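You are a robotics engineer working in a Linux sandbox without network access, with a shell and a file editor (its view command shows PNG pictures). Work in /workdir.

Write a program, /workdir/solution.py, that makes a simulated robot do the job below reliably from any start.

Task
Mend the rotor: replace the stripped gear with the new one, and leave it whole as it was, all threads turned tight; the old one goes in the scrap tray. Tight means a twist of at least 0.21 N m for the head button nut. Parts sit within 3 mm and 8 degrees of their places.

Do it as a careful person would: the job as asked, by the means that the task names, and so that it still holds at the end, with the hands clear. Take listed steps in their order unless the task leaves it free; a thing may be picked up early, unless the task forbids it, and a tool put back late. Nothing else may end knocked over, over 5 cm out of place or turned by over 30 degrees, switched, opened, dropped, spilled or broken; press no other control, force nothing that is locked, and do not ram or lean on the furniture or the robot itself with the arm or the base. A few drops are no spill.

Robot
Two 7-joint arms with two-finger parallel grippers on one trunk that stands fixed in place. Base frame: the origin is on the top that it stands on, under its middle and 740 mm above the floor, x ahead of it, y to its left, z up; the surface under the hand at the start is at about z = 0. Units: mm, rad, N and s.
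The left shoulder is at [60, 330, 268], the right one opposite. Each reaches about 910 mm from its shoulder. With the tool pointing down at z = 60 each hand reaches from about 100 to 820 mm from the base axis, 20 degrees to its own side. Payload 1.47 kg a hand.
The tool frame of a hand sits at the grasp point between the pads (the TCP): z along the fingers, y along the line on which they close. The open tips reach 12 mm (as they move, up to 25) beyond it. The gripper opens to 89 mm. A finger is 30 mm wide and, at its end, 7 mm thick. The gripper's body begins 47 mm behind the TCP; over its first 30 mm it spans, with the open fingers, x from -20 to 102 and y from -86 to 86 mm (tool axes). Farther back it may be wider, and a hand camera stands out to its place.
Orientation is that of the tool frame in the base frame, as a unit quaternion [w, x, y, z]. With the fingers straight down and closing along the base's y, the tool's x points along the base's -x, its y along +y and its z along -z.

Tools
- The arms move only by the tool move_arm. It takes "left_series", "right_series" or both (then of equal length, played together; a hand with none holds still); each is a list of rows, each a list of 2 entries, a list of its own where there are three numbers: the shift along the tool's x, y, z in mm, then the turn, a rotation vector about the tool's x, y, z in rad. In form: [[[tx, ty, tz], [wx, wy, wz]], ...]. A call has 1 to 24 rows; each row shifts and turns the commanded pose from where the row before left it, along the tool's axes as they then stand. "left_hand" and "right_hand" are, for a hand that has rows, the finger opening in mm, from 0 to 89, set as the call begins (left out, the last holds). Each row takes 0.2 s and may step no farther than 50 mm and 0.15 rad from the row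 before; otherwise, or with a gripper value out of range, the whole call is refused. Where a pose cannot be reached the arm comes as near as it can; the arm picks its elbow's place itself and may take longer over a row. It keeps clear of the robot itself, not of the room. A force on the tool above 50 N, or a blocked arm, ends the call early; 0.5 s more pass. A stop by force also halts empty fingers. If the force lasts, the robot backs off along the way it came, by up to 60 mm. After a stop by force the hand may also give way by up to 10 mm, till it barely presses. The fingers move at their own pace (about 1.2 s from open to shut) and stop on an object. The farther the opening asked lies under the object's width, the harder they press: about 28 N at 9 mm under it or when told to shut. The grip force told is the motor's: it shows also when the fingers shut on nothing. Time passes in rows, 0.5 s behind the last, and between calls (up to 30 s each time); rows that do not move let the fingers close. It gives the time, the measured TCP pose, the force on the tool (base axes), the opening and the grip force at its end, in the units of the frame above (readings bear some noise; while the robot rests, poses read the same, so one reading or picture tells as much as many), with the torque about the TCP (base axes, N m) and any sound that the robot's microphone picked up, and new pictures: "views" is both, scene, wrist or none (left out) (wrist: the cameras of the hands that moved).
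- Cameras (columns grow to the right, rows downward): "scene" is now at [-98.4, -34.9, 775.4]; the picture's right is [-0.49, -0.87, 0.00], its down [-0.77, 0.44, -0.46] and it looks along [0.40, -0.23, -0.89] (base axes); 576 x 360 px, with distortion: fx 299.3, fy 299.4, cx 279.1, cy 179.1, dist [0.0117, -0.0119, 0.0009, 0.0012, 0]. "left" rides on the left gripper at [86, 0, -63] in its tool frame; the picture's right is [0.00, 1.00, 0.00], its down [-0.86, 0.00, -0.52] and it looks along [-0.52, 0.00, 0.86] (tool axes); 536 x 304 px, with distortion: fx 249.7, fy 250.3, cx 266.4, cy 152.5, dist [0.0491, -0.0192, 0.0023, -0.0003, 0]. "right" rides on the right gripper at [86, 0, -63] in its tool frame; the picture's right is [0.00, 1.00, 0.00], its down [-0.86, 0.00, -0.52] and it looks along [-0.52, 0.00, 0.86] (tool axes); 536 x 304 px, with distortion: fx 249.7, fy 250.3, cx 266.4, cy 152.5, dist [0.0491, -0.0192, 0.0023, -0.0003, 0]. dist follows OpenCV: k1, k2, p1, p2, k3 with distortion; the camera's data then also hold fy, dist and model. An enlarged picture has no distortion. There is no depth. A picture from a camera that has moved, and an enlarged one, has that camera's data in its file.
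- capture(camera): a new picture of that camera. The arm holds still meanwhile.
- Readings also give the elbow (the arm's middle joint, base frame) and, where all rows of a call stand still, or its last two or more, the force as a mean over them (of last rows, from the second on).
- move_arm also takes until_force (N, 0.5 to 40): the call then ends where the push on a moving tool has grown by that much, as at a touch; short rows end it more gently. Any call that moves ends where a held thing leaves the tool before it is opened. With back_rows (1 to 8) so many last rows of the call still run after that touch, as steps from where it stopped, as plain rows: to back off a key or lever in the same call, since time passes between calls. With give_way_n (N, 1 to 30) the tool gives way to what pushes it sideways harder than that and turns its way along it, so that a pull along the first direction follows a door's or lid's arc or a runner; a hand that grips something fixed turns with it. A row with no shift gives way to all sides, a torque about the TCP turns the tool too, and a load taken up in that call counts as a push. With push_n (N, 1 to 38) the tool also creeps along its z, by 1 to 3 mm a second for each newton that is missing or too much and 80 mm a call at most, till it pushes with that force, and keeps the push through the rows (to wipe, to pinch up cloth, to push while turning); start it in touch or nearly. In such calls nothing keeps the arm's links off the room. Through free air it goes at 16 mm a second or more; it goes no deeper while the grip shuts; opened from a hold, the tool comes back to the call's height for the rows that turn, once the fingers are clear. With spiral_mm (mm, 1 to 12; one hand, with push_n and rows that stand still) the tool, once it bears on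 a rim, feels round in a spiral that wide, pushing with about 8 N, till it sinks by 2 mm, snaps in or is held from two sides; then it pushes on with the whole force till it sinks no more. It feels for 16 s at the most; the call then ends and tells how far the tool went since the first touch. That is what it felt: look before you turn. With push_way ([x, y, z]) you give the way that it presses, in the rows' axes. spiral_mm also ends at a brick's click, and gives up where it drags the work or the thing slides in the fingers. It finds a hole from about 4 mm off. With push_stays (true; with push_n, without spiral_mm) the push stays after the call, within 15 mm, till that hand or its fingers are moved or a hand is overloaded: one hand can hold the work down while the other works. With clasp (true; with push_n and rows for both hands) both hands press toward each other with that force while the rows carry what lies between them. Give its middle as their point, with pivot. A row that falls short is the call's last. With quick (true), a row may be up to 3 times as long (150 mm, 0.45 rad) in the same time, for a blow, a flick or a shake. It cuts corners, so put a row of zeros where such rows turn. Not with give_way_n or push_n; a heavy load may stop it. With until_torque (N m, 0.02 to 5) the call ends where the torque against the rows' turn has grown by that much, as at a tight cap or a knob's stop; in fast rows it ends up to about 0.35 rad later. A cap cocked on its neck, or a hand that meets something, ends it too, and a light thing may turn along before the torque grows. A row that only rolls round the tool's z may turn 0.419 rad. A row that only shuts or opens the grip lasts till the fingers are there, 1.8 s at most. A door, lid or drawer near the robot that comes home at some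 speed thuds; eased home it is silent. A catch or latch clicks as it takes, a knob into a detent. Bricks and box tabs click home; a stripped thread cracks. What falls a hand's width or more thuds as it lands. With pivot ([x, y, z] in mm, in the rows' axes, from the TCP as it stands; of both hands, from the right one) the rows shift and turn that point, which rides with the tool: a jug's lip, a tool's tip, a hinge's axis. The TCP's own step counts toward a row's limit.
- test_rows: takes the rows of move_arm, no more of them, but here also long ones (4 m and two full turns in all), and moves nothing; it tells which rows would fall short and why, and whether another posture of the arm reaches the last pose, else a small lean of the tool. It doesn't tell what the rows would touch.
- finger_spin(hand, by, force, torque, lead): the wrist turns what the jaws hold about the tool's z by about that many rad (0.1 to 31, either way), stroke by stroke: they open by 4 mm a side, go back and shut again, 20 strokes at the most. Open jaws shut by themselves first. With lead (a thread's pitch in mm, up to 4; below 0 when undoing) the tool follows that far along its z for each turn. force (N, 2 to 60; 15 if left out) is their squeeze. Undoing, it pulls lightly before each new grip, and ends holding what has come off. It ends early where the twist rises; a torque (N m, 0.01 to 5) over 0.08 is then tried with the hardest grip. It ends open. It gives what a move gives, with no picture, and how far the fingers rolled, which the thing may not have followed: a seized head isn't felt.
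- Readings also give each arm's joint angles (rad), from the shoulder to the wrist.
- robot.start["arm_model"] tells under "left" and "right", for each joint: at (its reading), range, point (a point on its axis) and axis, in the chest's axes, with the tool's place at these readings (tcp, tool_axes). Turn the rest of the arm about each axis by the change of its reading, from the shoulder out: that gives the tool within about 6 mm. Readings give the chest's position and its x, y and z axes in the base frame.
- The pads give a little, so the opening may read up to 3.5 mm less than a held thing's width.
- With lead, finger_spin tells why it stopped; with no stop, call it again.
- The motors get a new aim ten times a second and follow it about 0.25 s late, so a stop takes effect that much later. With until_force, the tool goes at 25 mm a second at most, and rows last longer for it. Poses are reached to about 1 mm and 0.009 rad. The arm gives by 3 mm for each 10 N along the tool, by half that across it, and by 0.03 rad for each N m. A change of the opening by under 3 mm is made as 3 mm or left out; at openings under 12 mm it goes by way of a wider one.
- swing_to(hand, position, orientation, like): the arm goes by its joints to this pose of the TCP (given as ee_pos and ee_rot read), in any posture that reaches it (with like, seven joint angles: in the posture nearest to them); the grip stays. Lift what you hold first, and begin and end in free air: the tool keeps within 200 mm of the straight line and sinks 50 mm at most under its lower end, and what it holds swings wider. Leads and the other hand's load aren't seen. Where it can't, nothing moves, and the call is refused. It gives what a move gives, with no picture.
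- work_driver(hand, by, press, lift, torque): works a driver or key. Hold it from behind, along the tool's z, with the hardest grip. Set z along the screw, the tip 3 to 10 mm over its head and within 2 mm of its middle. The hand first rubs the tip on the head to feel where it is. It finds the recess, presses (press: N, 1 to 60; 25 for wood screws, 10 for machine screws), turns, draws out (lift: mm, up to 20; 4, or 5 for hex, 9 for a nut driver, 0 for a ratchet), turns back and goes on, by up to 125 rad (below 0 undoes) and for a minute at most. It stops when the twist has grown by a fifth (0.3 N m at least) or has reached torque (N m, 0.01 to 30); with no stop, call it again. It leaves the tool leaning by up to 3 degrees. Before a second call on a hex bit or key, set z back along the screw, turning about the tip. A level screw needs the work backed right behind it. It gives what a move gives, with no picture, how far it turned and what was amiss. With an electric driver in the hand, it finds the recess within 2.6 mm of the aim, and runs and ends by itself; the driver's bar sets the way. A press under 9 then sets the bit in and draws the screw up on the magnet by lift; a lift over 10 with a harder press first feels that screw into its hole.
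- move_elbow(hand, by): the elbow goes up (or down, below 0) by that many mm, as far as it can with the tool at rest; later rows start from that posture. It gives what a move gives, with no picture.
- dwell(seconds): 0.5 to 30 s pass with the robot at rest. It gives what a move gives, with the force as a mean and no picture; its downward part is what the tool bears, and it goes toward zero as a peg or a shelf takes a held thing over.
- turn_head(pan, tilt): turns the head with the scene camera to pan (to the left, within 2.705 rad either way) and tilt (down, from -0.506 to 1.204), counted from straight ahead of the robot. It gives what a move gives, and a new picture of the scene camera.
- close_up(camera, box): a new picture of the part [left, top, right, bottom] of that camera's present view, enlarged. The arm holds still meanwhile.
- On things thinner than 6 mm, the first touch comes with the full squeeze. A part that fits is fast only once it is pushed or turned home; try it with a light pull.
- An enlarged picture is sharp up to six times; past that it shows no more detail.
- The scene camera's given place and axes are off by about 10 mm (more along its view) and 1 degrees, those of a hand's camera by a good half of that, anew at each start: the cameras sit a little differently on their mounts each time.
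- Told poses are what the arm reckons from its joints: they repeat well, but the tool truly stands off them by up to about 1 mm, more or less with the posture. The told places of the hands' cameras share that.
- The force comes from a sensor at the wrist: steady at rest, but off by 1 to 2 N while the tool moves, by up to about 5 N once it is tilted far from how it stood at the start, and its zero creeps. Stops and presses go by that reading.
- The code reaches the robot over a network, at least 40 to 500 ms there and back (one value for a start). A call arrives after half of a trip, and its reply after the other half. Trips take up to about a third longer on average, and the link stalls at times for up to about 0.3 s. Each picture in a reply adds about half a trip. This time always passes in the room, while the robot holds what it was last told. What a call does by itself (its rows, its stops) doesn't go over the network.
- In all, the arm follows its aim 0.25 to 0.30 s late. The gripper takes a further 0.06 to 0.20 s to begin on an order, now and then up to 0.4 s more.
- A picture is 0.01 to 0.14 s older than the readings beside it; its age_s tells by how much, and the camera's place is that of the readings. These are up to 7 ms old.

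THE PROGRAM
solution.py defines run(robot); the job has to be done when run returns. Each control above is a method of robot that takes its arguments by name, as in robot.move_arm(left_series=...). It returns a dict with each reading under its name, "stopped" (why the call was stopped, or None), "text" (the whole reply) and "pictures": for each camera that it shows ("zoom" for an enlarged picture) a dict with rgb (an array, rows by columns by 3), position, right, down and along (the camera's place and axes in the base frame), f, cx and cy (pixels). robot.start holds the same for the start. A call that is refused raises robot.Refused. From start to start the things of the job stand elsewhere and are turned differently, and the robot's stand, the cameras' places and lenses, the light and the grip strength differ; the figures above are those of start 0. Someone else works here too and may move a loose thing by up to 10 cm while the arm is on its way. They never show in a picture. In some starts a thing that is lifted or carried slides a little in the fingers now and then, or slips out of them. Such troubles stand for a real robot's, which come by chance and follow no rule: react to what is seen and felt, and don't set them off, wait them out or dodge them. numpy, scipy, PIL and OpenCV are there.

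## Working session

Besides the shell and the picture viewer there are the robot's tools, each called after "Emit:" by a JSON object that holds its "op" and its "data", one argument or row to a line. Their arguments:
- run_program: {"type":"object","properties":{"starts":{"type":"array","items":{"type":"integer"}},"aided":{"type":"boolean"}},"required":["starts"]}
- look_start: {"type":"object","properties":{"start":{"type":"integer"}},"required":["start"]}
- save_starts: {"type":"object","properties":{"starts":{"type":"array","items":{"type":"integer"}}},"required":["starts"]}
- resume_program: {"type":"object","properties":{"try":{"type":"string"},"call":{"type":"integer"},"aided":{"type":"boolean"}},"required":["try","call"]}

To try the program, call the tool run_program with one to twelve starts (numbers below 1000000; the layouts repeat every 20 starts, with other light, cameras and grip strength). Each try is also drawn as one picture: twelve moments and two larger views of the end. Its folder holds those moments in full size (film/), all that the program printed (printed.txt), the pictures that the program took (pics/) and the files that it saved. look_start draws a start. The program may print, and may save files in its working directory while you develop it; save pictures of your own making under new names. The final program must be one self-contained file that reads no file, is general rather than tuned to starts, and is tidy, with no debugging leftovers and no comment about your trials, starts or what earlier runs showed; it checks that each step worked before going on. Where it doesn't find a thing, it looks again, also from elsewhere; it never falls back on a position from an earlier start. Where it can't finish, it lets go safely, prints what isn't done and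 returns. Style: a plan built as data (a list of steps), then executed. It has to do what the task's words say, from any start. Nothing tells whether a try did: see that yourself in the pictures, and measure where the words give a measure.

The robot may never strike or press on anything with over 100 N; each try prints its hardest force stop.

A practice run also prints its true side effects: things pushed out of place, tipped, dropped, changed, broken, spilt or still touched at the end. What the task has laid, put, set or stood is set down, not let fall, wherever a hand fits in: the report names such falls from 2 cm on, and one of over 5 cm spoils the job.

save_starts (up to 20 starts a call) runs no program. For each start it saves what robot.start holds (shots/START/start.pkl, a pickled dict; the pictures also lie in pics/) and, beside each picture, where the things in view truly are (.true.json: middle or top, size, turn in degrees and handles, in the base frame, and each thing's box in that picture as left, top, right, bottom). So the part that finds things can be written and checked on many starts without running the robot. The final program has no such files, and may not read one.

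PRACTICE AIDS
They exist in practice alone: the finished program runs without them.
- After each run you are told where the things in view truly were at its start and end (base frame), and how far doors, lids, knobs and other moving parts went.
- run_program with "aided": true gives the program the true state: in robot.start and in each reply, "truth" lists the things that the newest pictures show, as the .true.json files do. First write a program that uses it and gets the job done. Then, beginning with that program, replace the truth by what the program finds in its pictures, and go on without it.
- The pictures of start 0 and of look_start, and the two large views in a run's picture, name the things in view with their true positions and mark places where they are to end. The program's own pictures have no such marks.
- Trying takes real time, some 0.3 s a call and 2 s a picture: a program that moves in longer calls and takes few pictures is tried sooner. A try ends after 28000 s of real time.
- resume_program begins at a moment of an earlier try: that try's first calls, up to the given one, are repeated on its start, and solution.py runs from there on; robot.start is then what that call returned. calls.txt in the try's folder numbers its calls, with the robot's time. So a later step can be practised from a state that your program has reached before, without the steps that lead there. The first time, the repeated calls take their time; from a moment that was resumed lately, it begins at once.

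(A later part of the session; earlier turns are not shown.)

Emit:
{"op": "run_program", "data": {
  "starts": [0,1,3,4],
  "aided": true
}}

```text
start 0: the program ran to its end; ended at 733 s after 454 calls; force stops 0; side effects: none; picture: runs/015_start0/film.png
truly, at the start (base frame, mm): mast stand middle [282.0, -247.0, 88.0], turned -72.0 degrees; tail drive gear middle [282.0, -247.0, 39.0], turned -72.0 degrees; new gear middle [198.0, -52.0, 20.0], turned -43.0 degrees; bearing bridge middle [294.0, -243.0, 96.0], turned -72.0 degrees; swashplate middle [294.0, -244.0, 105.0], turned -72.0 degrees; swash driver middle [282.0, -247.0, 124.0], turned -72.0 degrees; rotor hub middle [282.0, -247.0, 145.0], turned -72.0 degrees; head button nut middle [282.0, -247.0, 163.0], turned -72.0 degrees; stripped gear middle [282.0, -247.0, 54.0], turned -72.0 degrees; scrap top [317.0, -430.0, 13.0], turned -90.0 degrees; rotor leaflet middle [553.0, -145.0, 133.0], turned -93.0 degrees; scrap tray middle [317.0, -430.0, 22.0], turned -90.0 degrees; grey kit board middle [287.0, -169.0, 11.0], turned -90.0 degrees
truly, at the end (base frame, mm): mast stand middle [282.0, -247.0, 88.0], turned -72.0 degrees; tail drive gear middle [282.0, -247.0, 39.0], turned -72.0 degrees; new gear middle [282.0, -247.0, 54.0], turned -72.0 degrees; bearing bridge middle [294.0, -243.0, 96.0], turned -72.0 degrees; swashplate middle [294.0, -243.0, 105.0], turned -70.0 degrees; swash driver middle [282.0, -247.0, 124.0], turned -72.0 degrees; rotor hub middle [282.0, -247.0, 145.0], turned -72.0 degrees; head button nut middle [282.0, -247.0, 163.0], turned 24.0 degrees; stripped gear middle [316.0, -428.0, 24.0], turned -135.0 degrees; scrap top [317.0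, -429.0, 13.0], turned -90.0 degrees; scrap tray middle [317.0, -429.0, 22.0], turned -90.0 degrees; grey kit board middle [287.0, -169.0, 11.0], turned -90.0 degrees; rotor leaflet middle [553.0, -145.0, 133.0], turned -93.0 degrees
The nut is tight: 0.35 N m.
Stopped at inspect []: not seen in its place: swashplate.
t 732.3 calls 454 pics 60

start 1: the program ran to its end; ended at 302 s after 162 calls; force stops 0; side effects: rm collar is still touched; picture: runs/015_start1/film.png
truly, at the start (base frame, mm): mast stand middle [301.0, -149.0, 88.0], turned -146.0 degrees; tail drive gear middle [301.0, -149.0, 39.0], turned -146.0 degrees; new gear middle [131.0, 58.0, 18.0], turned 106.0 degrees; bearing bridge middle [308.0, -159.0, 96.0], turned -146.0 degrees; swashplate middle [308.0, -159.0, 105.0], turned -146.0 degrees; swash driver middle [301.0, -149.0, 124.0], turned -146.0 degrees; rotor hub middle [301.0, -149.0, 145.0], turned -146.0 degrees; head button nut middle [301.0, -149.0, 163.0], turned -146.0 degrees; stripped gear middle [301.0, -149.0, 54.0], turned -146.0 degrees; rotor leaflet middle [548.0, -120.0, 133.0], turned -92.0 degrees; grey kit board middle [286.0, -141.0, 11.0], turned -90.0 degrees; scrap tray middle [314.0, -401.0, 22.0], turned -90.0 degrees
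truly, at the end (base frame, mm): mast stand middle [301.0, -149.0, 88.0], turned -146.0 degrees; tail drive gear middle [301.0, -149.0, 39.0], turned -146.0 degrees; new gear middle [131.0, 58.0, 18.0], turned 106.0 degrees; shaft collar middle [260.0, 182.0, 215.0], turned -179.0 degrees; bearing bridge middle [277.0, -33.0, 26.0], turned -150.0 degrees; swashplate middle [300.0, 75.0, 21.0], turned 150.0 degrees; swash driver middle [331.0, 140.0, 16.0], turned -105.0 degrees; rotor hub middle [384.0, 87.0, 19.0], turned -106.0 degrees; head button nut middle [378.0, 194.0, 17.0], turned -91.0 degrees; stripped gear middle [301.0, -149.0, 54.0], turned -146.0 degrees; scrap top [314.0, -401.0, 13.0], turned -90.0 degrees; grey kit board middle [285.0, -141.0, 11.0], turned -90.0 degrees; rotor leaflet middle [548.0, -120.0, 133.0], turned -92.0 degrees
Stopped at set_aside ['collar']: a place is out of reach.
t 301.4 calls 162 pics 17

start 3: the program ran to its end; ended at 274 s after 162 calls; force stops 0; side effects: rm collar is still touched; picture: runs/015_start3/film.png
truly, at the start (base frame, mm): mast stand middle [268.0, -181.0, 88.0], turned -75.0 degrees; tail drive gear middle [268.0, -181.0, 39.0], turned -75.0 degrees; new gear middle [154.0, 25.0, 20.0], turned 33.0 degrees; bearing bridge middle [280.0, -177.0, 96.0], turned -75.0 degrees; swashplate middle [279.0, -178.0, 105.0], turned -75.0 degrees; swash driver middle [268.0, -181.0, 124.0], turned -75.0 degrees; rotor hub middle [268.0, -181.0, 145.0], turned -75.0 degrees; head button nut middle [268.0, -181.0, 163.0], turned -75.0 degrees; stripped gear middle [268.0, -181.0, 54.0], turned -75.0 degrees; scrap top [320.0, -400.0, 13.0], turned -90.0 degrees; rotor leaflet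 middle [555.0, -123.0, 133.0], turned -91.0 degrees; grey kit board middle [290.0, -140.0, 11.0], turned -90.0 degrees; scrap tray middle [320.0, -400.0, 22.0], turned -90.0 degrees
truly, at the end (base frame, mm): mast stand middle [268.0, -181.0, 88.0], turned -75.0 degrees; tail drive gear middle [268.0, -181.0, 39.0], turned -75.0 degrees; new gear middle [154.0, 25.0, 20.0], turned 33.0 degrees; shaft collar middle [264.0, 174.0, 216.0], turned -5.0 degrees; bearing bridge middle [318.0, 20.0, 26.0], turned -90.0 degrees; swashplate middle [391.0, -23.0, 21.0], turned -30.0 degrees; swash driver middle [336.0, 140.0, 16.0], turned -135.0 degrees; rotor hub middle [390.0, 86.0, 19.0], turned -105.0 degrees; head button nut middle [384.0, 195.0, 17.0], turned -18.0 degrees; stripped gear middle [268.0, -181.0, 54.0], turned -75.0 degrees; scrap top [320.0, -400.0, 13.0], turned -90.0 degrees; grey kit board middle [290.0, -140.0, 11.0], turned -90.0 degrees; rotor leaflet middle [555.0, -123.0, 133.0], turned -91.0 degrees
Stopped at set_aside ['collar']: a place is out of reach.
t 273.5 calls 162 pics 17

start 4: the program ran to its end; ended at 400 s after 230 calls; force stops 0; side effects: none; picture: runs/015_start4/film.png
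truly, at the start (base frame, mm): mast stand middle [270.0, -135.0, 88.0], turned -94.0 degrees; tail drive gear middle [270.0, -135.0, 39.0], turned -94.0 degrees; new gear middle [168.0, 109.0, 20.0], turned -160.0 degrees; bearing bridge middle [282.0, -135.0, 96.0], turned -94.0 degrees; swashplate middle [282.0, -135.0, 105.0], turned -94.0 degrees; swash driver middle [270.0, -135.0, 124.0], turned -94.0 degrees; rotor hub middle [270.0, -135.0, 145.0], turned -94.0 degrees; head button nut middle [270.0, -135.0, 163.0], turned -94.0 degrees; stripped gear middle [270.0, -135.0, 54.0], turned -94.0 degrees; scrap top [320.0, -350.0, 13.0], turned -90.0 degrees; rotor leaflet middle [556.0, -68.0, 133.0], turned -88.0 degrees; grey kit board middle [290.0, -90.0, 11.0], turned -90.0 degrees; scrap tray middle [320.0, -350.0, 22.0], turned -90.0 degrees
truly, at the end (base frame, mm): mast stand middle [270.0, -135.0, 88.0], turned -94.0 degrees; tail drive gear middle [270.0, -135.0, 39.0], turned -94.0 degrees; new gear middle [270.0, -135.0, 54.0], turned 153.0 degrees; shaft collar middle [210.0, 41.0, 16.0], turned -13.0 degrees; bearing bridge middle [391.0, -34.0, 26.0], turned -90.0 degrees; swashplate middle [333.0, 118.0, 21.0], turned -45.0 degrees; swash driver middle [335.0, 188.0, 16.0], turned -165.0 degrees; rotor hub middle [390.0, 134.0, 19.0], turned -90.0 degrees; head button nut middle [384.0, 242.0, 17.0], turned -43.0 degrees; stripped gear middle [318.0, -350.0, 24.0], turned -135.0 degrees; scrap top [320.0, -350.0, 13.0], turned -90.0 degrees; grey kit board middle [290.0, -90.0, 11.0], turned -90.0 degrees; rotor leaflet middle [556.0, -68.0, 133.0], turned -88.0 degrees; scrap tray middle [320.0, -350.0, 22.0], turned -90.0 degrees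; field tray middle [95.0, 580.0, 15.0], turned 0.0 degrees
not sitting right new gear
Stopped at mount ['collar']: the fingers did not find the collar.
t 400.4 calls 230 pics 29
```

```bash
cd /workdir; grep -v '^ *#' runs/015_start0/log.txt | grep -v '^ *pic' | grep -v '^ *!' | grep -v '> \(let_go\|draw_off\|reach_down\|over_mast\|rotor_in_place\|check_hold\|best_grasp\|free_spot\|still_there\|spot\|nut_lifts\)' | grep -v '< \(draw_off\|over_mast\|rotor_in_place\|best_grasp\|spot\|nut_lifts\)' | sed 's/^ *//; s/  */ /g' | cut -c1-170 | head -230
```

```text
~ stand [ 282. -247. 9. -72.] tilt 0; new gear [198. -52. 9. -43.] tilt 0; bridge [ 282.1 -246.9 79. -72. ] tilt 0; swashplate [ 282.6 -247.7 93. -72. ] tilt 0; driver [ 
> get_ready
> survey
> find_rotor
fit 30s/2p agree 0.56 d[3. 0.5 3.7] w[ 0. 0. -1.] -> [ 286.5 -253.4 12.7 108.4 0. ]
fit 30s/2p agree 0.17 d[-2.1 0.4 0.7] w[0. 0. 0.5] -> [ 256.3 -168.1 9.7 109.9 0. ]
fit 30s/2p agree 0.32 d[-13.4 0.6 0.6] w[ 0. 0. -1.] -> [ 283.9 -246.9 9.6 108.4 0. ]
fit 30s/2p agree 0.62 d[-3. -0.3 3.9] w[ 0. 0. -1.] -> [ 286.7 -253.3 12.9 -71.6 0. ]
fit 30s/2p agree 0.16 d[ 1.6 -0.5 1. ] w[0. 0. 0.7] -> [ 256. -167.7 10. -69.9 0. ]
fit 30s/2p agree 0.32 d[12.1 -0.4 1.1] w[ 0. 0. -1.] -> [ 283.6 -245.5 10.1 -71.6 0. ]
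~ collar [ 282. -247. 65. -72.] tilt 0
fit 30s/4p agree 0.69 d[-8. -2.1 -0.7] w[ 0. 0. -0.] -> [ 282.2 -246.3 8.3 -71.7 0. ]
fit 30s/4p agree 0.69 d[-0. -0. -0.7] w[ 0. 0. -0.] -> [ 282.2 -246.3 8.3 -71.7 0. ]
fit 30s/4p agree 0.61 d[-0. 0. -0.7] w[0. 0. 0.] -> [ 282.2 -246.3 8.3 108.3 0. ]
fit 30s/6p agree 0.70 d[ 0. -0. -0.6] w[0. 0. 0.2] -> [ 282.2 -246.4 8.4 -71.4 0. ]
< find_rotor (Picture,Picture) [ 282.2 -246.4 8.4 -71.4 0. ] err [ 0.2 0.6 -0.6] 0.6 mount [-1.605 -4.839 5.988 0.004 -0.014 -0. ]
fit 1s/2p agree 0.79 d[-0.6 -1. -1.2] w[0. 0. 0.2] -> [ 317.4 -429. 7.8 0.2 0. ]
fit 1s/2p agree 0.73 d[-0.5 17.5 -1.8] w[0. 0. 0.1] -> [ 317.5 -432.5 7.2 0.1 0. ]
fit 1s/2p agree 0.46 d[-0.7 -6.9 -0.6] w[0. 0. 0.1] -> [ 317.3 -412.9 8.4 0.1 0. ]
fit 9s/2p agree 1.00 d[ 0.7 -0. 0.5] w[ 0. 0. -1.8] -> [196.6 -51.8 9.5 17.7 0. ]
fit 9s/2p agree 0.29 d[ 0.4 0.8 -0.3] w[ 0. 0. -1.9] -> [190.1 -81.1 8.7 17.5 0. ]
fit 9s/2p agree 0.27 d[ 0.9 -0.7 -0.1] w[ 0. 0. -2.] -> [203.1 -22.4 8.9 17.5 0. ]
fit 1s/2p agree 0.99 d[-0.4 0.1 0.2] w[0. 0. 0.] -> [ 285.9 -168.4 0.2 90.2 0. ]
fit 1s/2p agree 0.80 d[-0. 0.2 0.4] w[0. 0. 0.] -> [ 285.8 -146. 0.4 90.2 0. ]
fit 1s/2p agree 0.78 d[-0. 0.3 0.4] w[0. 0. 0.] -> [ 285.7 -124. 0.4 90.2 0. ]
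> unscrew nut
fit 30s/1p agree 0.75 d[ 0.2 -0.1 0.1] w[ 0. 0. -0.2] -> [ 282.2 -246.6 8.4 -71.6 0. ]
~ nut [ 282. -247. 157. 123.] tilt 0
~ nut [ 282. -247. 158. 91.] tilt 0
~ nut [ 281. -245. 166. 60.] tilt 0
< free_spot [384. 164. 9. -90. 0.] held nut [ 281.9 -245.3 165.9 -44.5 0.4] err [ 0.9 -0.3 -0.1] -0.0
> set_down [384. 164. 9. -90. 0.]
~ nut [ 281. -245. 212. 59.] tilt 0
~ nut [383. 166. 210. 15.] tilt 0
~ nut [383. 165. 63. 14.] tilt 0
fit 2s/1p agree 1.00 d[ 1.5 0. -0.2] w[ 0. -0.1 -0. ] -> [382.6 165.8 93.1 90. 179.8]
< check_hold ([382.6 165.8 93.1 90. 179.8],1.0) held nut [382.6 164.3 63.5 -90. 0.1] err [-0.4 -0.7 0.5] -0.0
~ nut [384. 165. 34. 14.] tilt 0
~ nut [384. 166. 9. 14.] tilt 0
< let_go [383.9 164.6 9.2 -90.1 0.1] 
> set_aside hub
> take_off hub
fit 28s/1p agree 0.76 d[-0.7 -0.6 -0. ] w[0. 0. 0.] -> [ 281.4 -245.9 8.4 -71.4 0. ]
~ hub [ 283. -246. 174. -72.] tilt 0
< take_off held hub [ 282.7 -245.6 173.8 -71.4 0. ] err [-0.3 0.4 -0.2] 0.6
< free_spot [ 366. 62. 9. -120. 0.] held hub [ 282.7 -245.6 173.8 -71.4 0. ] err [-0.3 0.4 -0.2] 0.6
> set_down [ 366. 62. 9. -120. 0.]
~ hub [ 282. -246. 211. -71.] tilt 0
~ hub [ 367. 63. 209. -120.] tilt 0
~ hub [ 366. 62. 211. -120.] tilt 0
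~ hub [ 366. 62. 63. -120.] tilt 0
fit 5s/1p agree 0.92 d[ 0.4 -0.7 -0.1] w[-0. -0.8 -0. ] -> [364.8 61.7 92. 59.9 179.3]
< check_hold ([364.8 61.7 92. 59.9 179.3],0.92) held hub [ 366. 61.6 63.6 -120.1 0.3] err [1. 0.6 0.6] -0.1
~ hub [ 366. 61. 33. -120.] tilt 0
~ hub [ 366. 61. 9. -120.] tilt 0
< let_go [ 365.8 61.5 9.3 -120.1 0.3] 
> set_aside driver
> take_off driver
fit 23s/1p agree 0.65 d[-0.6 -0.4 0.1] w[ 0. 0. -0.] -> [ 281.6 -245.9 8.5 -71.4 0. ]
~ driver [ 282. -247. 174. -71.] tilt 0
< take_off held driver [ 281.9 -246.4 173.8 -71.4 0.2] err [-0.1 0.6 -0.2] -0.4
< free_spot [ 312. 104. 9. -120. 0.] held driver [ 281.9 -246.4 173.8 -71.4 0.2] err [-0.1 0.6 -0.2] -0.4
> set_down [ 312. 104. 9. -120. 0.]
~ driver [ 282. -248. 212. -71.] tilt 0
~ driver [ 313. 104. 212. -120.] tilt 0
~ driver [ 313. 104. 65. -120.] tilt 0
fit 3s/1p agree 0.85 d[ 0.5 -0.5 1.2] w[-0. -2. -0.] -> [312.4 104. 91.4 60.3 178. ]
< check_hold ([312.4 104. 91.4 60.3 178. ],0.85) held driver [ 312.6 103.5 64.5 -119.8 0.2] err [-0.4 0.5 0.5] 0.2
~ driver [ 313. 104. 35. -120.] tilt 0
~ driver [ 313. 104. 9. -120.] tilt 0
< let_go [ 313. 104.2 8.9 -119.8 0.2] 
> set_aside swashplate
> take_off swashplate
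fit 20s/1p agree 0.61 d[-0.6 -1.1 0. ] w[ 0. 0. -0.1] -> [ 281. -246.1 8.4 -71.5 0. ]
~ swashplate [ 281.6 -246.7 173. -72. ] tilt 0
< take_off held swashplate [ 281.7 -245.4 172.8 -71.3 0. ] err [ 0.1 1.3 -0.2] 0.7
< free_spot [384. -40. 9. -15. 0.] held swashplate [ 281.7 -245.4 172.8 -71.3 0. ] err [ 0.1 1.3 -0.2] 0.7
> set_down [384. -40. 9. -15. 0.]
~ swashplate [ 281.6 -246.7 209. -72. ] tilt 0
~ swashplate [384.9 -41.6 210. -15. ] tilt 0
~ swashplate [384.9 -40.6 65. -15. ] tilt 0
fit 5s/1p agree 0.71 d[-2.2 0.2 -1.4] w[0. 0.5 0. ] -> [383.5 -42.1 96.7 74.9 179.2]
< check_hold ([383.5 -42.1 96.7 74.9 179.2],0.71) held swashplate [383.9 -39.6 64.3 -15.1 0.2] err [-1. 1. -0.7] -0.1
~ swashplate [384.9 -39.6 35. -15. ] tilt 0
~ swashplate [384.9 -40.6 9. -15. ] tilt 0
< let_go [383.6 -39.7 7.7 -15.1 0.2] 
> set_aside bridge
> take_off bridge
fit 15s/1p agree 0.74 d[-0.1 -0.5 -0.2] w[0. 0. 0.] -> [ 281.7 -246.4 8.2 -71.4 0. ]
~ bridge [ 281.1 -246.9 174. -72. ] tilt 0
< take_off held bridge [ 281.7 -246.3 173.5 -71.4 0. ] err [ 0.6 0.6 -0.5] 0.6
< free_spot [ 372. -160. 9. -75. 0.] held bridge [ 281.7 -246.3 173.5 -71.4 0. ] err [ 0.6 0.6 -0.5] 0.6
> set_down [ 372. -160. 9. -75. 0.]
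~ bridge [ 281.1 -247.9 213. -72. ] tilt 0
~ bridge [ 371.9 -161.2 213. -75. ] tilt 0
~ bridge [ 371.9 -160.2 66. -75. ] tilt 0
fit 6s/1p agree 0.63 d[-0. -0.4 2.3] w[ 0. -1.9 0. ] -> [ 361.9 -126.7 90. 104.8 177.9]
< check_hold ([ 361.9 -126.7 90. 104.8 177.9],0.63) held bridge [ 371.9 -159.8 65. -75. 0.2] err [-0. 0.4 -0. ] -0.0
~ bridge [ 371.9 -160.2 35. -75. ] tilt 0
~ bridge [ 371.9 -160.2 9. -75. ] tilt 0
< let_go [ 371.7 -159.2 8.4 -75. 0.1] 
> set_aside collar
> take_off collar
fit 9s/1p agree 0.72 d[-1.1 0.4 -0. ] w[0. 0. 0.] -> [ 282.2 -245.2 8.3 -71.4 0. ]
~ collar [ 282. -248. 174. -72.] tilt 0
< take_off held collar [ 282. -246.9 173.4 -71.4 0. ] err [-0. 1.1 -0.6] -0.0
< free_spot [258. 170. 9. -0. 0.] held collar [ 282. -246.9 173.4 -71.4 0. ] err [-0. 1.1 -0.6] -0.0
> set_down [258. 170. 9. -0. 0.]
~ collar [ 282. -247. 210. -72.] tilt 0
~ collar [260. 169. 209. -1.] tilt 0
~ collar [260. 169. 65. -1.] tilt 0
fit 1s/1p agree 0.86 d[-1.5 -0. 2. ] w[-0. 2.2 0. ] -> [258.3 173.8 94.2 90. 150.2]
< check_hold ([258.3 173.8 94.2 90. 150.2],0.86) held collar [258.5 170.1 64.1 -0.3 0.3] err [-0.5 1.1 0.1] 0.0
~ collar [259. 169. 34. 0.] tilt 0
~ collar [258. 168. 9. 0.] tilt 0
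< let_go [258. 169.4 9.1 0.1 0.1] 
> scrap old gear
> locate tray
fit 1s/1p agree 0.93 d[-2.1 -0.2 -0.7] w[0. 0. 0.3] -> [ 315.9 -428.2 8.3 0.3 0. ]
fit 1s/1p agree 0.42 d[-2.3 10.9 -2. ] w[0. 0. 0.1] -> [ 315.7 -439.1 7. 0.1 0. ]
fit 1s/1p agree 0.37 d[-1.8 -0.1 -0.2] w[0. 0. 0.3] -> [ 338.2 -428.1 8.8 0.3 0. ]
fit 1s/1p agree 0.92 d[-1.6 0.8 0. ] w[0. 0. 0.1] -> [ 315.9 -428.2 7.8 0.3 0. ]
< locate [ 315.9 -428.2 7.8 0.3 0. ] err [-1.1 0.8 -1.2] 0.3
> take_off old gear
fit 8s/1p agree 0.70 d[-1.1 0.1 -0. ] w[0. 0. 0.] -> [ 282. -245.3 8.3 -71.4 0. ]
~ old gear [ 282. -247. 174. -72.] tilt 0
< take_off held old gear [ 282.1 -246.6 173.3 -71.4 0. ] err [ 0.1 0.4 -0.7] -0.0
> set_down [ 315.9 -428.2 13. -135. 0. ]
~ old gear [ 282. -248. 201. -72.] tilt 0
~ old gear [ 316. -429. 201. -135.] tilt 0
~ old gear [ 316. -428. 68. -135.] tilt 0
fit 2s/1p agree 0.83 d[ 1. -0.2 -1.3] w[-0. 1.5 0. ] -> [ 321.5 -432.3 107.8 -45.1 149.5]
< check_hold ([ 321.5 -432.3 107.8 -45.1 149.5],0.83) held old gear [ 316.4 -427.4 68. -134.9 0.2] err [ 0.4 0.6 -0. ] -0.0
~ old gear [ 316. -429. 38. -135.] tilt 0
~ old gear [ 316. -429. 13. -135.] tilt 0
< let_go [ 316.4 -427.8 12.3 -134.9 0.1] 
> mount new gear
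> pick_up new gear
> locate new gear
fit 9s/1p agree 0.83 d[-0.5 1.2 0.2] w[ 0. 0. -1.8] -> [197.1 -51. 9.2 17.6 0. ]
fit 9s/1p agree 0.26 d[-0.4 0.4 0.1] w[ 0. 0. -1.8] -> [203.5 -21.8 9.1 17.6 0. ]
fit 9s/1p agree 0.25 d[-0.3 0. -0.1] w[ 0. 0. -1.9] -> [225.7 -42.1 8.9 17.6 0. ]
fit 9s/2p agree 0.85 d[ 0. -0.5 -0.9] w[-0.2 0.2 -0. ] -> [197.2 -51.5 8.3 17.6 0.3]
< locate [197.2 -51.5 8.3 17.6 0. ] err [-0.8 0.5 -0.7] 0.6
fit 9s/1p agree 0.86 d[ 0.7 0.3 -0. ] w[0. 0. 0.1] -> [197.8 -51. 8.3 17.7 0. ]
< still_there True [197.2 -51.5 8.3 17.6 0. ] err [-0.8 0.5 -0.7] 0.6
~ new gear [197. -52. 29. -43.] tilt 0
< pick_up held new gear [197.3 -51.6 28.2 -42.1 0.2] err [ 0.3 0.4 -0.8] 0.9
> slide_on new gear
~ new gear [197. -52. 201. -43.] tilt 0
~ new gear [ 282. -246. 202. -72.] tilt 0
fit 6s/1p agree 0.93 d[-0.9 0.5 -0.1] w[ 0. 0. -0.2] -> [ 282.4 -245.3 8.3 -71.6 0. ]
fit 9s/1p agree 0.88 d[ 0.5 -0.1 -0.2] w[0. 0.1 0. ] -> [ 287.6 -243.6 240.3 18.7 148.4]
< check_hold ([ 287.6 -243.6 240.3 18.7 148.4],0.88) held new gear [ 282. -245.8 201.5 -71.2 0.2] err [-0. 0.2 -0.5] 0.8
~ new gear [ 282. -246. 172. -72.] tilt 0
~ new gear [ 282. -247. 43. -72.] tilt 0
< slide_on held new gear [ 282.3 -246.3 41.6 -71.2 0.3] err [ 0.3 0.7 -1.4] 0.8
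< let_go [ 282.3 -246.3 41.6 -71.2 0.3] 
> sits_right new gear
fit 9s/1p agree 0.90 d[-0.9 0. -0.7] w[0. 0. 0.] -> [ 281.9 -245.5 41.7 -71.4 0. ]
< sits_right True 
> mount collar
> pick_up collar
> locate collar
fit 1s/1p agree 0.62 d[ 0.2 -0.6 -0.4] w[ 0. 0. -1.4] -> [258.2 169.4 8.6 -1.4 0. ]
fit 1s/1p agree 0.62 d[ 0.2 0.2 -0. ] w[0. 0. 0.] -> [258.2 169.6 9. 0.1 0. ]
< locate [258.2 169.6 9. 0.1 0. ] err [ 0.2 1.6 -0. ] 0.0
fit 1s/1p agree 0.72 d[-0.5 -1.1 -1.2] w[0. 0. 0.2] -> [257.7 168.4 7.8 0.3 0. ]
< still_there True [258.2 169.6 9. 0.1 0. ] err [ 0.2 1.6 -0. ] 0.0
~ collar [258. 168. 29. 0.] tilt 0
< pick_up held collar [257.8 169.8 29.4 -0. 0.1] err [-0.2 1.8 0.4] -0.0
> slide_on collar
~ collar [259. 167. 209. 0.] tilt 0
~ collar [ 281. -248. 208. -72.] tilt 0
fit 15s/1p agree 0.88 d[-1.3 0.7 -0.1] w[0. 0. 0.] -> [ 282.4 -244.9 8.3 -71.4 0. ]
fit 1s/1p agree 0.86 d[-1.4 -0. 1.9] w[0. 2.4 0. ] -> [ 285.7 -245.5 238.5 18.7 150.5]
< check_hold ([ 285.7 -245.5 238.5 18.7 150.5],0.86) held collar [ 282.6 -246.4 208.9 -71.6 0.4] err [ 0.6 0.6 -0.1] -0.0
~ collar [ 281. -248. 171. -72.] tilt 0
~ collar [ 282. -247. 65. -72.] tilt 0
< slide_on held collar [ 282.3 -246.2 64.1 -71.6 0.1] err [ 0.3 0.8 -0.9] 0.0
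< let_go [ 282.3 -246.2 64.1 -71.6 0.1] 
> sits_right collar
fit 1s/1p agree 0.97 d[-0.6 -0. -0.3] w[0. 0. 0.] -> [ 281.9 -245.8 64.1 -71.4 0. ]
< sits_right True 
> mount bridge
> pick_up bridge
> locate bridge
fit 6s/1p agree 0.72 d[ 0.8 -0.8 -1.4] w[0. 0. 2.8] -> [ 371.4 -159. 7.6 -74.5 0. ]
fit 6s/1p agree 0.74 d[-0.9 1.2 -1.9] w[ 0. 0. -1.9] -> [ 371.1 -159.2 7.1 105.1 0. ]
fit 6s/1p agree 0.39 d[ 9.3 1.3 -3. ] w[ 0. 0. -1.9] -> [ 374.1 -171.4 6. 105.1 0. ]
fit 6s/1p agree 0.66 d[-0.4 0.1 -0.4] w[0. 0. 0.6] -> [ 371.8 -158.8 8.6 -74.4 0. ]
< locate [ 371.8 -158.8 8.6 -74.4 0. ] err [-0.2 1.5 -0.4] 0.6
fit 6s/1p agree 0.80 d[ 0.1 -0.6 -0.7] w[ 0. 0. -0.5] -> [ 371.3 -159. 8. -74.9 0. ]
< still_there True [ 371.8 -158.8 8.6 -74.4 0. ] err [-0.2 1.5 -0.4] 0.6
~ bridge [ 371. -159.4 29. -74. ] tilt 0
< pick_up held bridge [ 371. -158.7 28.6 -74.2 0.2] err [ 0. 0.7 -0.4] -0.2
> slide_on bridge
~ bridge [ 372. -160.4 213. -74. ] tilt 0
~ bridge [ 283.1 -247.9 214. -72. ] tilt 0
fit 16s/1p agree 0.75 d[-1.3 -0.2 -0.1] w[0. 0. 0.1] -> [ 281.5 -245.2 8.3 -71.4 0. ]
fit 6s/1p agree 0.73 d[ 0.1 -0.1 1.9] w[ 0. -1.3 0. ] -> [ 271.7 -213. 238.2 108.4 178.9]
< check_hold ([ 271.7 -213. 238.2 108.4 178.9],0.73) held bridge [ 283. -246.8 213.6 -71.6 0.1] err [-0.1 1. 0.6] 0.4
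~ bridge [ 283.2 -247.1 171. -71. ] tilt 0
~ bridge [ 282.2 -247.1 79. -71. ] tilt 0
< slide_on held bridge [ 281.9 -246.7 78.8 -71.4 0.3] err [-0.3 0.4 -0.2] -0.4
< let_go [ 281.9 -246.7 78.8 -71.4 0.3] 
> sits_right bridge
fit 6s/1p agree 0.93 d[ 0.3 -0. -0.5] w[0. 0. 0.3] -> [ 282.2 -246.7 77.9 -71.2 0. ]
< sits_right True 
> mount swashplate
> pick_up swashplate
> locate swashplate
fit 5s/1p agree 0.89 d[-0.2 -0.4 -0. ] w[0. 0. 0.5] -> [383.8 -40.4 9. 0.5 0. ]
fit 5s/1p agree 0.91 d[ 0.4 -0.6 -0. ] w[ 0. 0. -0.] -> [383.9 -40.4 9. -15.1 0. ]
< locate [383.9 -40.4 9. -21.1 0. ] err [-1. 0.2 -0. ] -6.1
fit 5s/1p agree 0.78 d[ 0.3 -0.4 0.6] w[ 0. 0. -0.1] -> [384. -40.8 9.6 -21.2 0. ]
< still_there True [383.9 -40.4 9. -21.1 0. ] err [-1. 0.2 -0. ] -6.1
~ swashplate [383.9 -40.6 29. -15. ] tilt 0
< pick_up held swashplate [384.1 -39.7 28.9 -21.2 0.2] err [ 0.2 0.9 -0.1] -6.2
> slide_on swashplate
~ swashplate [383.9 -40.6 209. -15. ] tilt 0
~ swashplate [ 283.1 -248.1 209. -65. ] tilt 0
fit 22s/1p agree 0.65 d[-0.5 0.1 -0. ] w[0. 0. 0.1] -> [ 282.1 -245.9 8.3 -71.4 0. ]
fit 5s/1p agree 0.71 d[-1.6 -0. -1.2] w[ 0. 1.1 -0. ] -> [ 280.3 -247.4 241.1 18.8 179. ]
< check_hold ([ 280.3 -247.4 241.1 18.8 179. ],0.71) held swashplate [ 282.2 -246.7 209. -71.2 0. ] err [-0.9 0.3 -0. ] -6.2
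~ swashplate [ 282.1 -247.1 172. -65. ] tilt 0
~ bridge [ 282.1 -246.9 77. -72. ] tilt 4; swashplate [ 282. -247.9 102. -66. ] tilt 2
~ swashplate [ 281.9 -247.5 99. -68. ] tilt 2
~ bridge [ 282.1 -246.9 79. -72. ] tilt 0; swashplate [ 282.7 -247.1 93. -70. ] tilt 0
< slide_on held swashplate [ 282.5 -246.6 92.2 -75.1 0.4] err [-0.2 0.5 -0.8] -5.1
```

View /workdir/runs/015_start0/film.png

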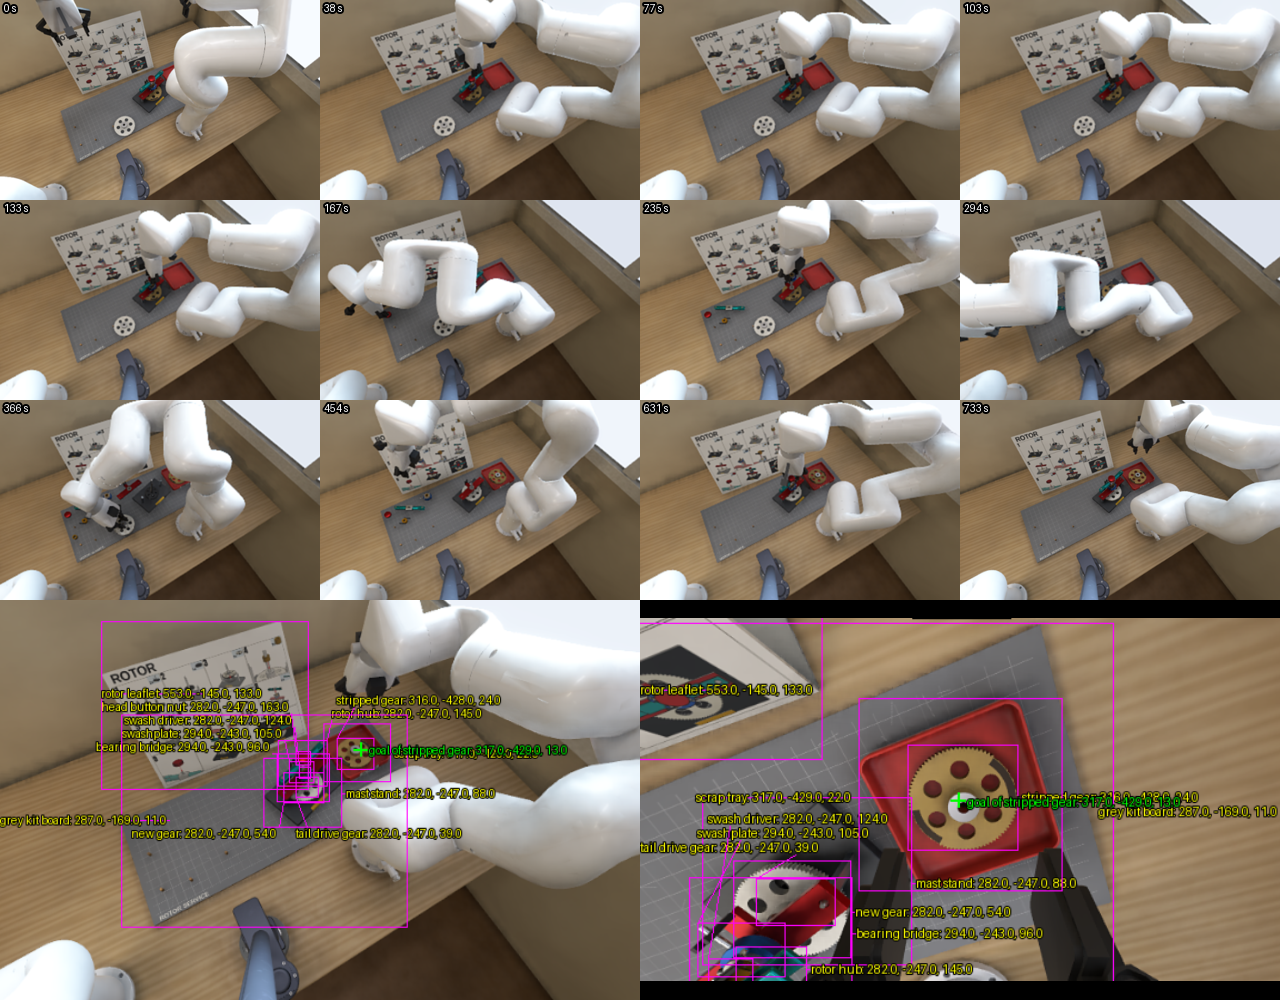

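```bash
cd /workdir; cat > dev/lg.sh <<'EOF'
#!/bin/bash
# lg.sh run from-regex nlines : compact log
awk -v p="$2" '$0~p{f=1} f' runs/$1/log.txt | grep -v '^ *pic' | sed 's/^ *//; s/  */ /g; s/\[ /[/g; s/ \]/]/g; s/-0\. /0 /g; s/\. / /g; s/\.\]/]/g; s/move_ //; s/w\[-\?0 -\?0 -\?0\] //' | cut -c1-${4:-200} | head -${3:-60}
EOF
chmod +x dev/lg.sh; dev/lg.sh 015_start0 '> slide_on swashplate' 45 | tail -32;  echo; dev/lg.sh 015_start0 '> inspect' 60 | grep -v '^#'; echo; tail -12 runs/015_start1/log.txt | cut -c1-330
```

```text
> check_hold
#289 t466.7 close_up 
fit 5s/1p agree 0.71 d[-1.6 0 -1.2] w[0 1.1 -0] -> [280.3 -247.4 241.1 18.8 179]
< check_hold ([280.3 -247.4 241.1 18.8 179],0.71) held swashplate [282.2 -246.7 209 -71.2 0] err [-0.9 0.3 -0] -6.2
#290 t468.3 n1 d[0.1 0 37.7] p[281.8, -246.8, 202.8] F[0.2, -0.6, 0.4] Mz0.02 gap43.6/23.4 q7 0.48 
! right joints allow a turn about the tool's z of: [3.84, -4.363]
~ swashplate [282.1 -247.1 172 -65] tilt 0
#291 t472.1 n2 d[0.1 0 82] {'until_force': 4} p[282.0, -246.8, 132.5] F[0.2, 0.0, 0.4] Mz-0.03 gap43.6/24.1 q7 0.482 STOP stopped in row 2 (right hand): the force on the tool changed by as much as was
! right joints allow a turn about the tool's z of: [3.84, -4.014]
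~ bridge [282.1 -246.9 77 -72] tilt 4; swashplate [282 -247.9 102 -66] tilt 2
#292 t476.1 n4 d[0 0 0] {'push_n': 4, 'spiral_mm': 2} p[281.7, -246.3, 130.1] F[0.3, -1.3, 0.8] Mz-0.07 gap43.6/23.7 q7 0.513 STOP stopped in row 4 (right hand): it sank and bears again, or is held fr
! right joints allow a turn about the tool's z of: [3.84, -4.189] | the right tool went since the first touch: [-0.1, 0.4, -2.2]
~ swashplate [281.9 -247.5 99 -68] tilt 2
#293 t477.1 n1 d[0 0 9.8] {'until_force': 4} p[281.8, -246.6, 130.4] F[0.5, -1.5, 0.1] Mz-0.04 gap43.6/23.8 q7 0.504 STOP stopped in row 1 (right hand): the force on the tool changed by as much as was
! right joints allow a turn about the tool's z of: [3.84, -4.189]
#294 t483.2 n4 d[0 0 0] {'push_n': 4, 'spiral_mm': 2} p[282.0, -246.9, 123.1] F[0.3, -0.6, 1.5] Mz-0.01 gap43.6/23.8 q7 0.527 STOP stopped in row 4 (right hand): it sank and bears again, or is held fr
! right joints allow a turn about the tool's z of: [3.84, -4.189] | the right tool went since the first touch: [0.2, -0.1, -7.0]
~ bridge [282.1 -246.9 79 -72] tilt 0; swashplate [282.7 -247.1 93 -70] tilt 0
< slide_on held swashplate [282.5 -246.6 92.2 -75.1 0.4] err [-0.2 0.5 -0.8] -5.1
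> let_go
#295 t484.5 n1 d[0 0 0] {'right_hand': 56.0} p[281.9, -246.9, 123.0] F[0.2, -0.6, 0.8] Mz0.02 gap56.1/0.1 q7 0.527 
! right joints allow a turn about the tool's z of: [3.84, -4.189]
< let_go [282.5 -246.6 92.2 -75.1 0.4] 
#296 t485.6 n2 d[0.1 -0.1 -20] p[281.6, -246.9, 142.9] F[0.3, -0.8, 0.5] Mz0.02 gap56.1/0.1 q7 0.52 
! right joints allow a turn about the tool's z of: [3.84, -4.189]
#297 t486.9 n3 d[0.3 -0.6 -96.9] p[282.6, -246.8, 239.3] F[0.3, -0.8, 0.5] Mz0.01 gap56.1/0.0 q7 0.508 
! right joints allow a turn about the tool's z of: [3.84, -4.538]
#298 t486.9 close_up 
> sits_right swashplate
fit 5s/1p agree 0.83 d[0.2 -0.2 1.3] -> [282 -246.6 93.7 -71.4 0]
< sits_right True 
> mount driver

> inspect
! right joints allow a turn about the tool's z of: [2.793, -4.712]
! right joints allow a turn about the tool's z of: [4.189, -2.793]
> sits_right new gear
fit 9s/2p agree 0.74 d[-0.3 0.2 -0.4] -> [282.3 -246 42 -71.4 0]
< sits_right True 
> sits_right bridge
fit 6s/2p agree 0.67 d[0 -0.1 -0.3] w[0 0 -0.6] -> [282.1 -246.4 78.1 -72 0]
< sits_right True 
> sits_right swashplate
fit 5s/2p agree 0.68 d[0.1 0 2.9] -> [282.2 -246.5 95.3 -71.4 0]
< sits_right False 
> sits_right driver
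fit 3s/2p agree 0.39 d[0 0 1] -> [282.2 -246.4 117.4 -71.4 0]
< sits_right True 
> sits_right hub
fit 5s/2p agree 0.85 d[-0.1 0.3 -0] w[0 0 -0.5] -> [282.4 -246.2 134.3 -71.9 0]
< sits_right True 
> sits_right nut
fit 2s/2p agree 0.80 d[0 0 0.1] -> [282.1 -246.4 154.5 -71.4 0]
< sits_right True 
> locate tray
! right joints allow a turn about the tool's z of: [4.189, -4.189]
! right joints allow a turn about the tool's z of: [4.014, -4.014]
> spot tray
fit 1s/1p agree 0.93 d[-1.5 -0.7 -0.9] w[0 0 0.2] -> [316.5 -428.7 8.1 0.2 0]
< spot [316.5 -428.7 8.1 0.2 0] 
fit 1s/1p agree 0.93 d[0.5 -0.5 0] w[0 0 -0.1] -> [316.4 -428.7 7.8 0.2 0]
< locate [316.4 -428.7 7.8 0.2 0] err [-0.6 0.3 -1.2] 0.2
! right joints allow a turn about the tool's z of: [4.189, -4.189]
! right joints allow a turn about the tool's z of: [4.189, -4.189]
! right joints allow a turn about the tool's z of: [4.189, -4.189]
! right joints allow a turn about the tool's z of: [4.014, -4.014]
> spot old gear
fit 2s/1p agree 0.74 d[3.1 -1.5 4.7] w[0 0 -1.2] -> [317.1 -427.5 13.7 -1.2 0]
< spot [317.1 -427.5 13.7 -134.9 0] 
RAISED Trouble('not seen in its place: swashplate')
END t 732.3

 > set_down [258. 200.   9. 180.   0.]
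  #160 t297.7 move_ n1 d[-18.6  -0.1 -29.9] w[ 0. -0.  0.]  p[297.6, -144.7, 239.8] F[0.3, 0.0, -0.5] Mz-0.01 gap20.9/23.8 q7 -0.834  
        ! right joints allow a turn about the tool's z of: [5.061, -2.967]
        ~ collar [ 301. -150.  209. -146.] tilt 0
  #161 t300.5 move_ n8 d[ 286.8   79.1 -178.7] w[0.32 0.   0.51]  p[259.5, 188.2, 239.4] F[0.3, 0.0, -0.3] Mz-0.01 gap20.9/24.0 q7 -0.457  
        ! right hand out of reach, approached as far as the arm can: row 8 (row 8: the arm is stretched; short by 18.0 mm and 0.035 rad) | right joints allow a turn about the tool's z of: [3.665, -2.618]
        ~ collar [ 260.  182.  208. -179.] tilt 0
  #162 t301.4 move_ n1 d[13.9 -0.1 -9.1] w[0.01 0.   0.02]  p[259.6, 188.2, 239.3] F[0.2, 0.1, -0.4] Mz0.0 gap20.9/24.1 q7 -0.456  
        ! right hand out of reach, approached as far as the arm can: row 1 (row 1: the arm is stretched; short by 16.0 mm and 0.017 rad) | right joints allow a turn about the tool's z of: [3.665, -2.618]
  RAISED Trouble('a place is out of reach')
 RAISED Trouble('a place is out of reach')
END t 301.4
```

```bash
cd /workdir; dev/lg.sh 015_start4 '> mount new gear' 100 260
```

```text
> mount new gear
> pick_up new gear
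> locate new gear
#193 t345.6 n4 d[-79 0 -125.6] p[322.5, -354.2, 240.3] F[-0.3, -0.3, -0.1] Mz-0.01 gap42.1/0.0 q7 0.887 
! right joints allow a turn about the tool's z of: [2.443, -5.061]
#194 t349.4 n15 d[-199.6 -408.7 74.2] w[-0.22 0.75 -1.17] p[192.2, 120.1, 238.9] F[0.0, -0.3, 0.4] Mz0.01 gap42.1/0.0 q7 1.019 
! right joints allow a turn about the tool's z of: [1.92, -4.014]
#195 t350.3 n1 d[0.4 0 -0.1] p[192.1, 119.6, 238.9] F[0.0, -0.6, 0.4] Mz0.02 gap42.1/0.0 q7 1.019 
! right joints allow a turn about the tool's z of: [1.92, -4.014]
#196 t351.4 n1 d[-6.3 0 35.6] p[193.1, 119.8, 202.7] F[-0.2, -0.5, -0.2] Mz0.01 gap42.1/0.1 q7 1.035 
! right joints allow a turn about the tool's z of: [1.92, -4.014]
#197 t351.4 close_up 
#198 t352.6 n1 d[7 0 -35.7] p[193.2, 119.9, 240.3] F[0.1, -0.2, 0.4] Mz0.02 gap42.1/0.1 q7 1.016 
! right joints allow a turn about the tool's z of: [1.92, -4.014]
#199 t356.0 n13 d[-1.9 -37.2 -0.4] w[0.35 0 -1.77] p[152.4, 131.1, 239.8] F[-0.6, -0.4, -0.2] Mz-0.01 gap42.1/0.0 q7 -0.993 
! right joints allow a turn about the tool's z of: [4.014, -2.094]
#200 t356.9 n1 d[-7 0 35.6] p[152.2, 131.4, 204.0] F[-0.1, -0.6, 0.0] Mz0.0 gap42.1/0.0 q7 -1.021 
! right joints allow a turn about the tool's z of: [4.014, -1.92]
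#201 t356.9 close_up 
> spot new gear
fit 9s/1p agree 0.87 d[0.4 1.2 0.6] w[0 0 1] -> [168 109.2 9.6 20.4 0]
< spot [168 109.2 9.6 20.4 0] 
fit 9s/2p agree 0.86 d[0.2 -0.7 -1.4] w[-0.5 0.2 0] -> [168.4 108.7 8.2 20.4 0.6]
< locate [168.4 108.7 8.2 20.4 0] err [0.4 -0.3 -0.8] -0.6
> best_grasp new gear
< best_grasp [168.4 108.7 8.2 -39.6 0] 
#202 t358.6 n1 d[7 0 -35.6] p[151.6, 130.8, 239.3] F[-0.4, -0.2, 0.4] Mz0.0 gap42.1/0.0 q7 -0.991 
! right joints allow a turn about the tool's z of: [4.014, -2.094]
#203 t362.5 n16 d[-16.8 18 1.1] w[0.24 -0.75 1.3] {'right_hand': 42.0} p[172.1, 112.9, 239.8] F[-0.7, -0.3, 0.7] Mz0.03 gap42.1/0.0 q7 0.244 
! right joints allow a turn about the tool's z of: [2.967, -3.491]
#204 t364.0 n4 d[78.2 0 125.2] p[172.8, 113.6, 92.1] F[0.0, 0.1, 0.6] Mz0.02 gap42.1/0.1 q7 0.159 
! right joints allow a turn about the tool's z of: [3.142, -3.491]
> still_there new gear
#205 t364.0 close_up 
fit 9s/1p agree 0.85 d[0.8 0.6 0.6] -> [169 109.5 8.8 20.4 0]
< still_there True [168.4 108.7 8.2 20.4 0] err [0.4 -0.3 -0.8] -0.6
> reach_down new gear [172.1 113.1 47.3 50.4 148]
#206 t365.4 n1 d[13.2 0 21.2] p[172.7, 113.4, 67.3] F[-0.3, -0.2, -0.2] Mz0.01 gap42.1/0.1 q7 0.148 
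! right joints allow a turn about the tool's z of: [3.142, -4.189]
#207 t366.9 n1 d[10.6 0 17] {'until_force': 5} p[172.6, 113.1, 47.3] F[0.1, -0.3, 0.1] Mz-0.02 gap42.1/0.0 q7 0.138 
! right joints allow a turn about the tool's z of: [3.142, -4.189]
#208 t368.2 n1 d[0 0 0] {'right_hand': 16.0} p[172.5, 113.0, 47.2] F[-0.2, -0.1, 0.0] Mz0.01 gap26.8/27.7 q7 0.138 
! right joints allow a turn about the tool's z of: [3.142, -4.189]
#209 t369.3 n2 d[-10.6 0 -17] p[172.1, 113.3, 67.1] F[-0.3, 0.1, -0.4] Mz0.03 gap26.8/27.8 q7 0.152 
! right joints allow a turn about the tool's z of: [3.142, -4.189]
~ new gear [169 109 29 -159] tilt 0
< pick_up held new gear [168.3 108.8 28.1 -39.4 0.1] err [-0.7 -0.2 -0.9] -0.4
> slide_on new gear
> over_mast [0 6 39 90 148] new gear
#210 t370.9 n4 d[-91.5 0 -146.4] p[172.0, 112.2, 239.4] F[-0.1, -0.2, -1.1] Mz0.01 gap26.8/28.0 q7 0.246 
! right joints allow a turn about the tool's z of: [2.967, -3.491]
~ new gear [169 108 201 -159] tilt 0
#211 t373.0 n7 d[-17.1 258.6 10.6] w[0.5 0 0.8] p[276.7, -135.4, 239.8] F[-0.2, -0.2, -0.9] Mz0.0 gap26.8/27.9 q7 0.639 
! right joints allow a turn about the tool's z of: [2.443, -5.061]
~ new gear [271 -135 202 147] tilt 0
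> rotor_in_place
#212 t373.0 close_up 
fit 6s/1p agree 0.97 d[0.2 0.6 -0.1] w[0 0 -0.1] -> [271.1 -134.8 8.4 -93.7 0]
< rotor_in_place True held new gear [270.7 -134.8 200.8 -93.7 0.3] err [-0.3 0.2 -1.2] -0.7
< over_mast held new gear [270.7 -134.8 200.8 -93.7 0.3] err [-0.3 0.2 -1.2] -0.7
> check_hold
#213 t373.0 close_up 
fit 9s/1p agree 0.81 d[0.6 -0.1 -1.1] -> [277.8 -135.4 240.4 -3.5 147.8]
< check_hold ([277.8 -135.4 240.4 -3.5 147.8],0.81) held new gear [270.7 -134.8 200.8 -93.7 0.3] err [-0.3 0.2 -1.2] -0.7
#214 t374.7 n1 d[15.6 0 25] p[276.5, -134.5, 210.2] F[-0.5, -0.2, -0.8] Mz0.0 gap26.8/28.3 q7 0.597 
! right joints allow a turn about the tool's z of: [2.443, -4.887]
~ new gear [271 -134 172 147] tilt 0
#215 t381.0 n3 d[70 0 111.9] {'until_force': 4} p[276.8, -134.8, 80.6] F[-0.2, -0.3, 0.7] Mz0.01 gap26.0/25.3 q7 0.34 STOP stopped in row 3 (right hand): the force on the tool changed by as much as was asked; the commanded pose now lies on the row's line, as f
! right joints allow a turn about the tool's z of: [2.618, -3.316]
~ new gear [270 -135 42 153] tilt 0
< slide_on held new gear [270.9 -134.5 41.6 -93.4 0.1] err [0.9 0.5 -0.4] -6.4
> let_go
#216 t382.4 n1 d[0 0 0] {'right_hand': 42.0} p[276.7, -134.8, 80.6] F[-0.1, 0.0, -0.1] Mz0.02 gap42.4/0.1 q7 0.34 
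! right joints allow a turn about the tool's z of: [2.618, -3.316]
< let_go [270.9 -134.5 41.6 -93.4 0.1] 
#217 t383.5 n2 d[-10.6 0 -17] p[277.4, -135.3, 100.7] F[-0.3, -0.4, -0.6] Mz-0.01 gap42.4/0.1 q7 0.389 
! right joints allow a turn about the tool's z of: [2.618, -3.316]
#218 t385.1 n4 d[-73.7 0.1 -118.3] p[276.9, -135.1, 240.3] F[-0.4, -0.1, -0.6] Mz0.01 gap42.4/0.1 q7 0.621 
! right joints allow a turn about the tool's z of: [2.443, -5.061]
#219 t385.1 close_up 
> sits_right new gear
fit 9s/1p agree 0.28 d[0.1 0 -0.3] -> [270.5 -134.7 42.2 -93.6 0]
< sits_right False 
> mount collar
> pick_up collar
> locate collar
#220 t388.8 n13 d[112.2 -153.2 -13.8] w[-0.18 0.75 -1] p[321.6, 60.8, 239.4] F[0.1, -0.8, 0.0] Mz0.03 gap42.4/0.1 q7 0.054 
! right joints allow a turn about the tool's z of: [2.967, -3.142]
#221 t389.7 n1 d[-7.2 0 36.5] p[322.4, 61.2, 203.4] F[0.3, 0.0, 0.4] Mz0.02 gap42.4/0.0 q7 0.04 
! right joints allow a turn about the tool's z of: [2.967, -3.142]
#222 t390.6 n1 d[-0.2 0 -0] p[322.2, 60.8, 202.9] F[0.2, -0.5, 0.1] Mz0.03 gap42.4/0.0 q7 0.04 
! right joints allow a turn about the tool's z of: [2.967, -3.142]
#223 t390.6 close_up 
> spot collar
fit 1s/1p agree 0.57 d[0.3 0 -0.6] w[0 0 0.4] -> [306.3 38 8.4 0.4 0]
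< spot [306.3 38 8.4 -15.1 0] 
fit 1s/1p agree 0.58 d[0.7 0 -0] -> [306.4 38.3 9 -15.1 0]
< locate [306.4 38.3 9 -15.1 0] err [0.4 0.3 -0] -0.0
> best_grasp collar
< best_grasp [306.4 38.3 9 -15.1 0] 
```

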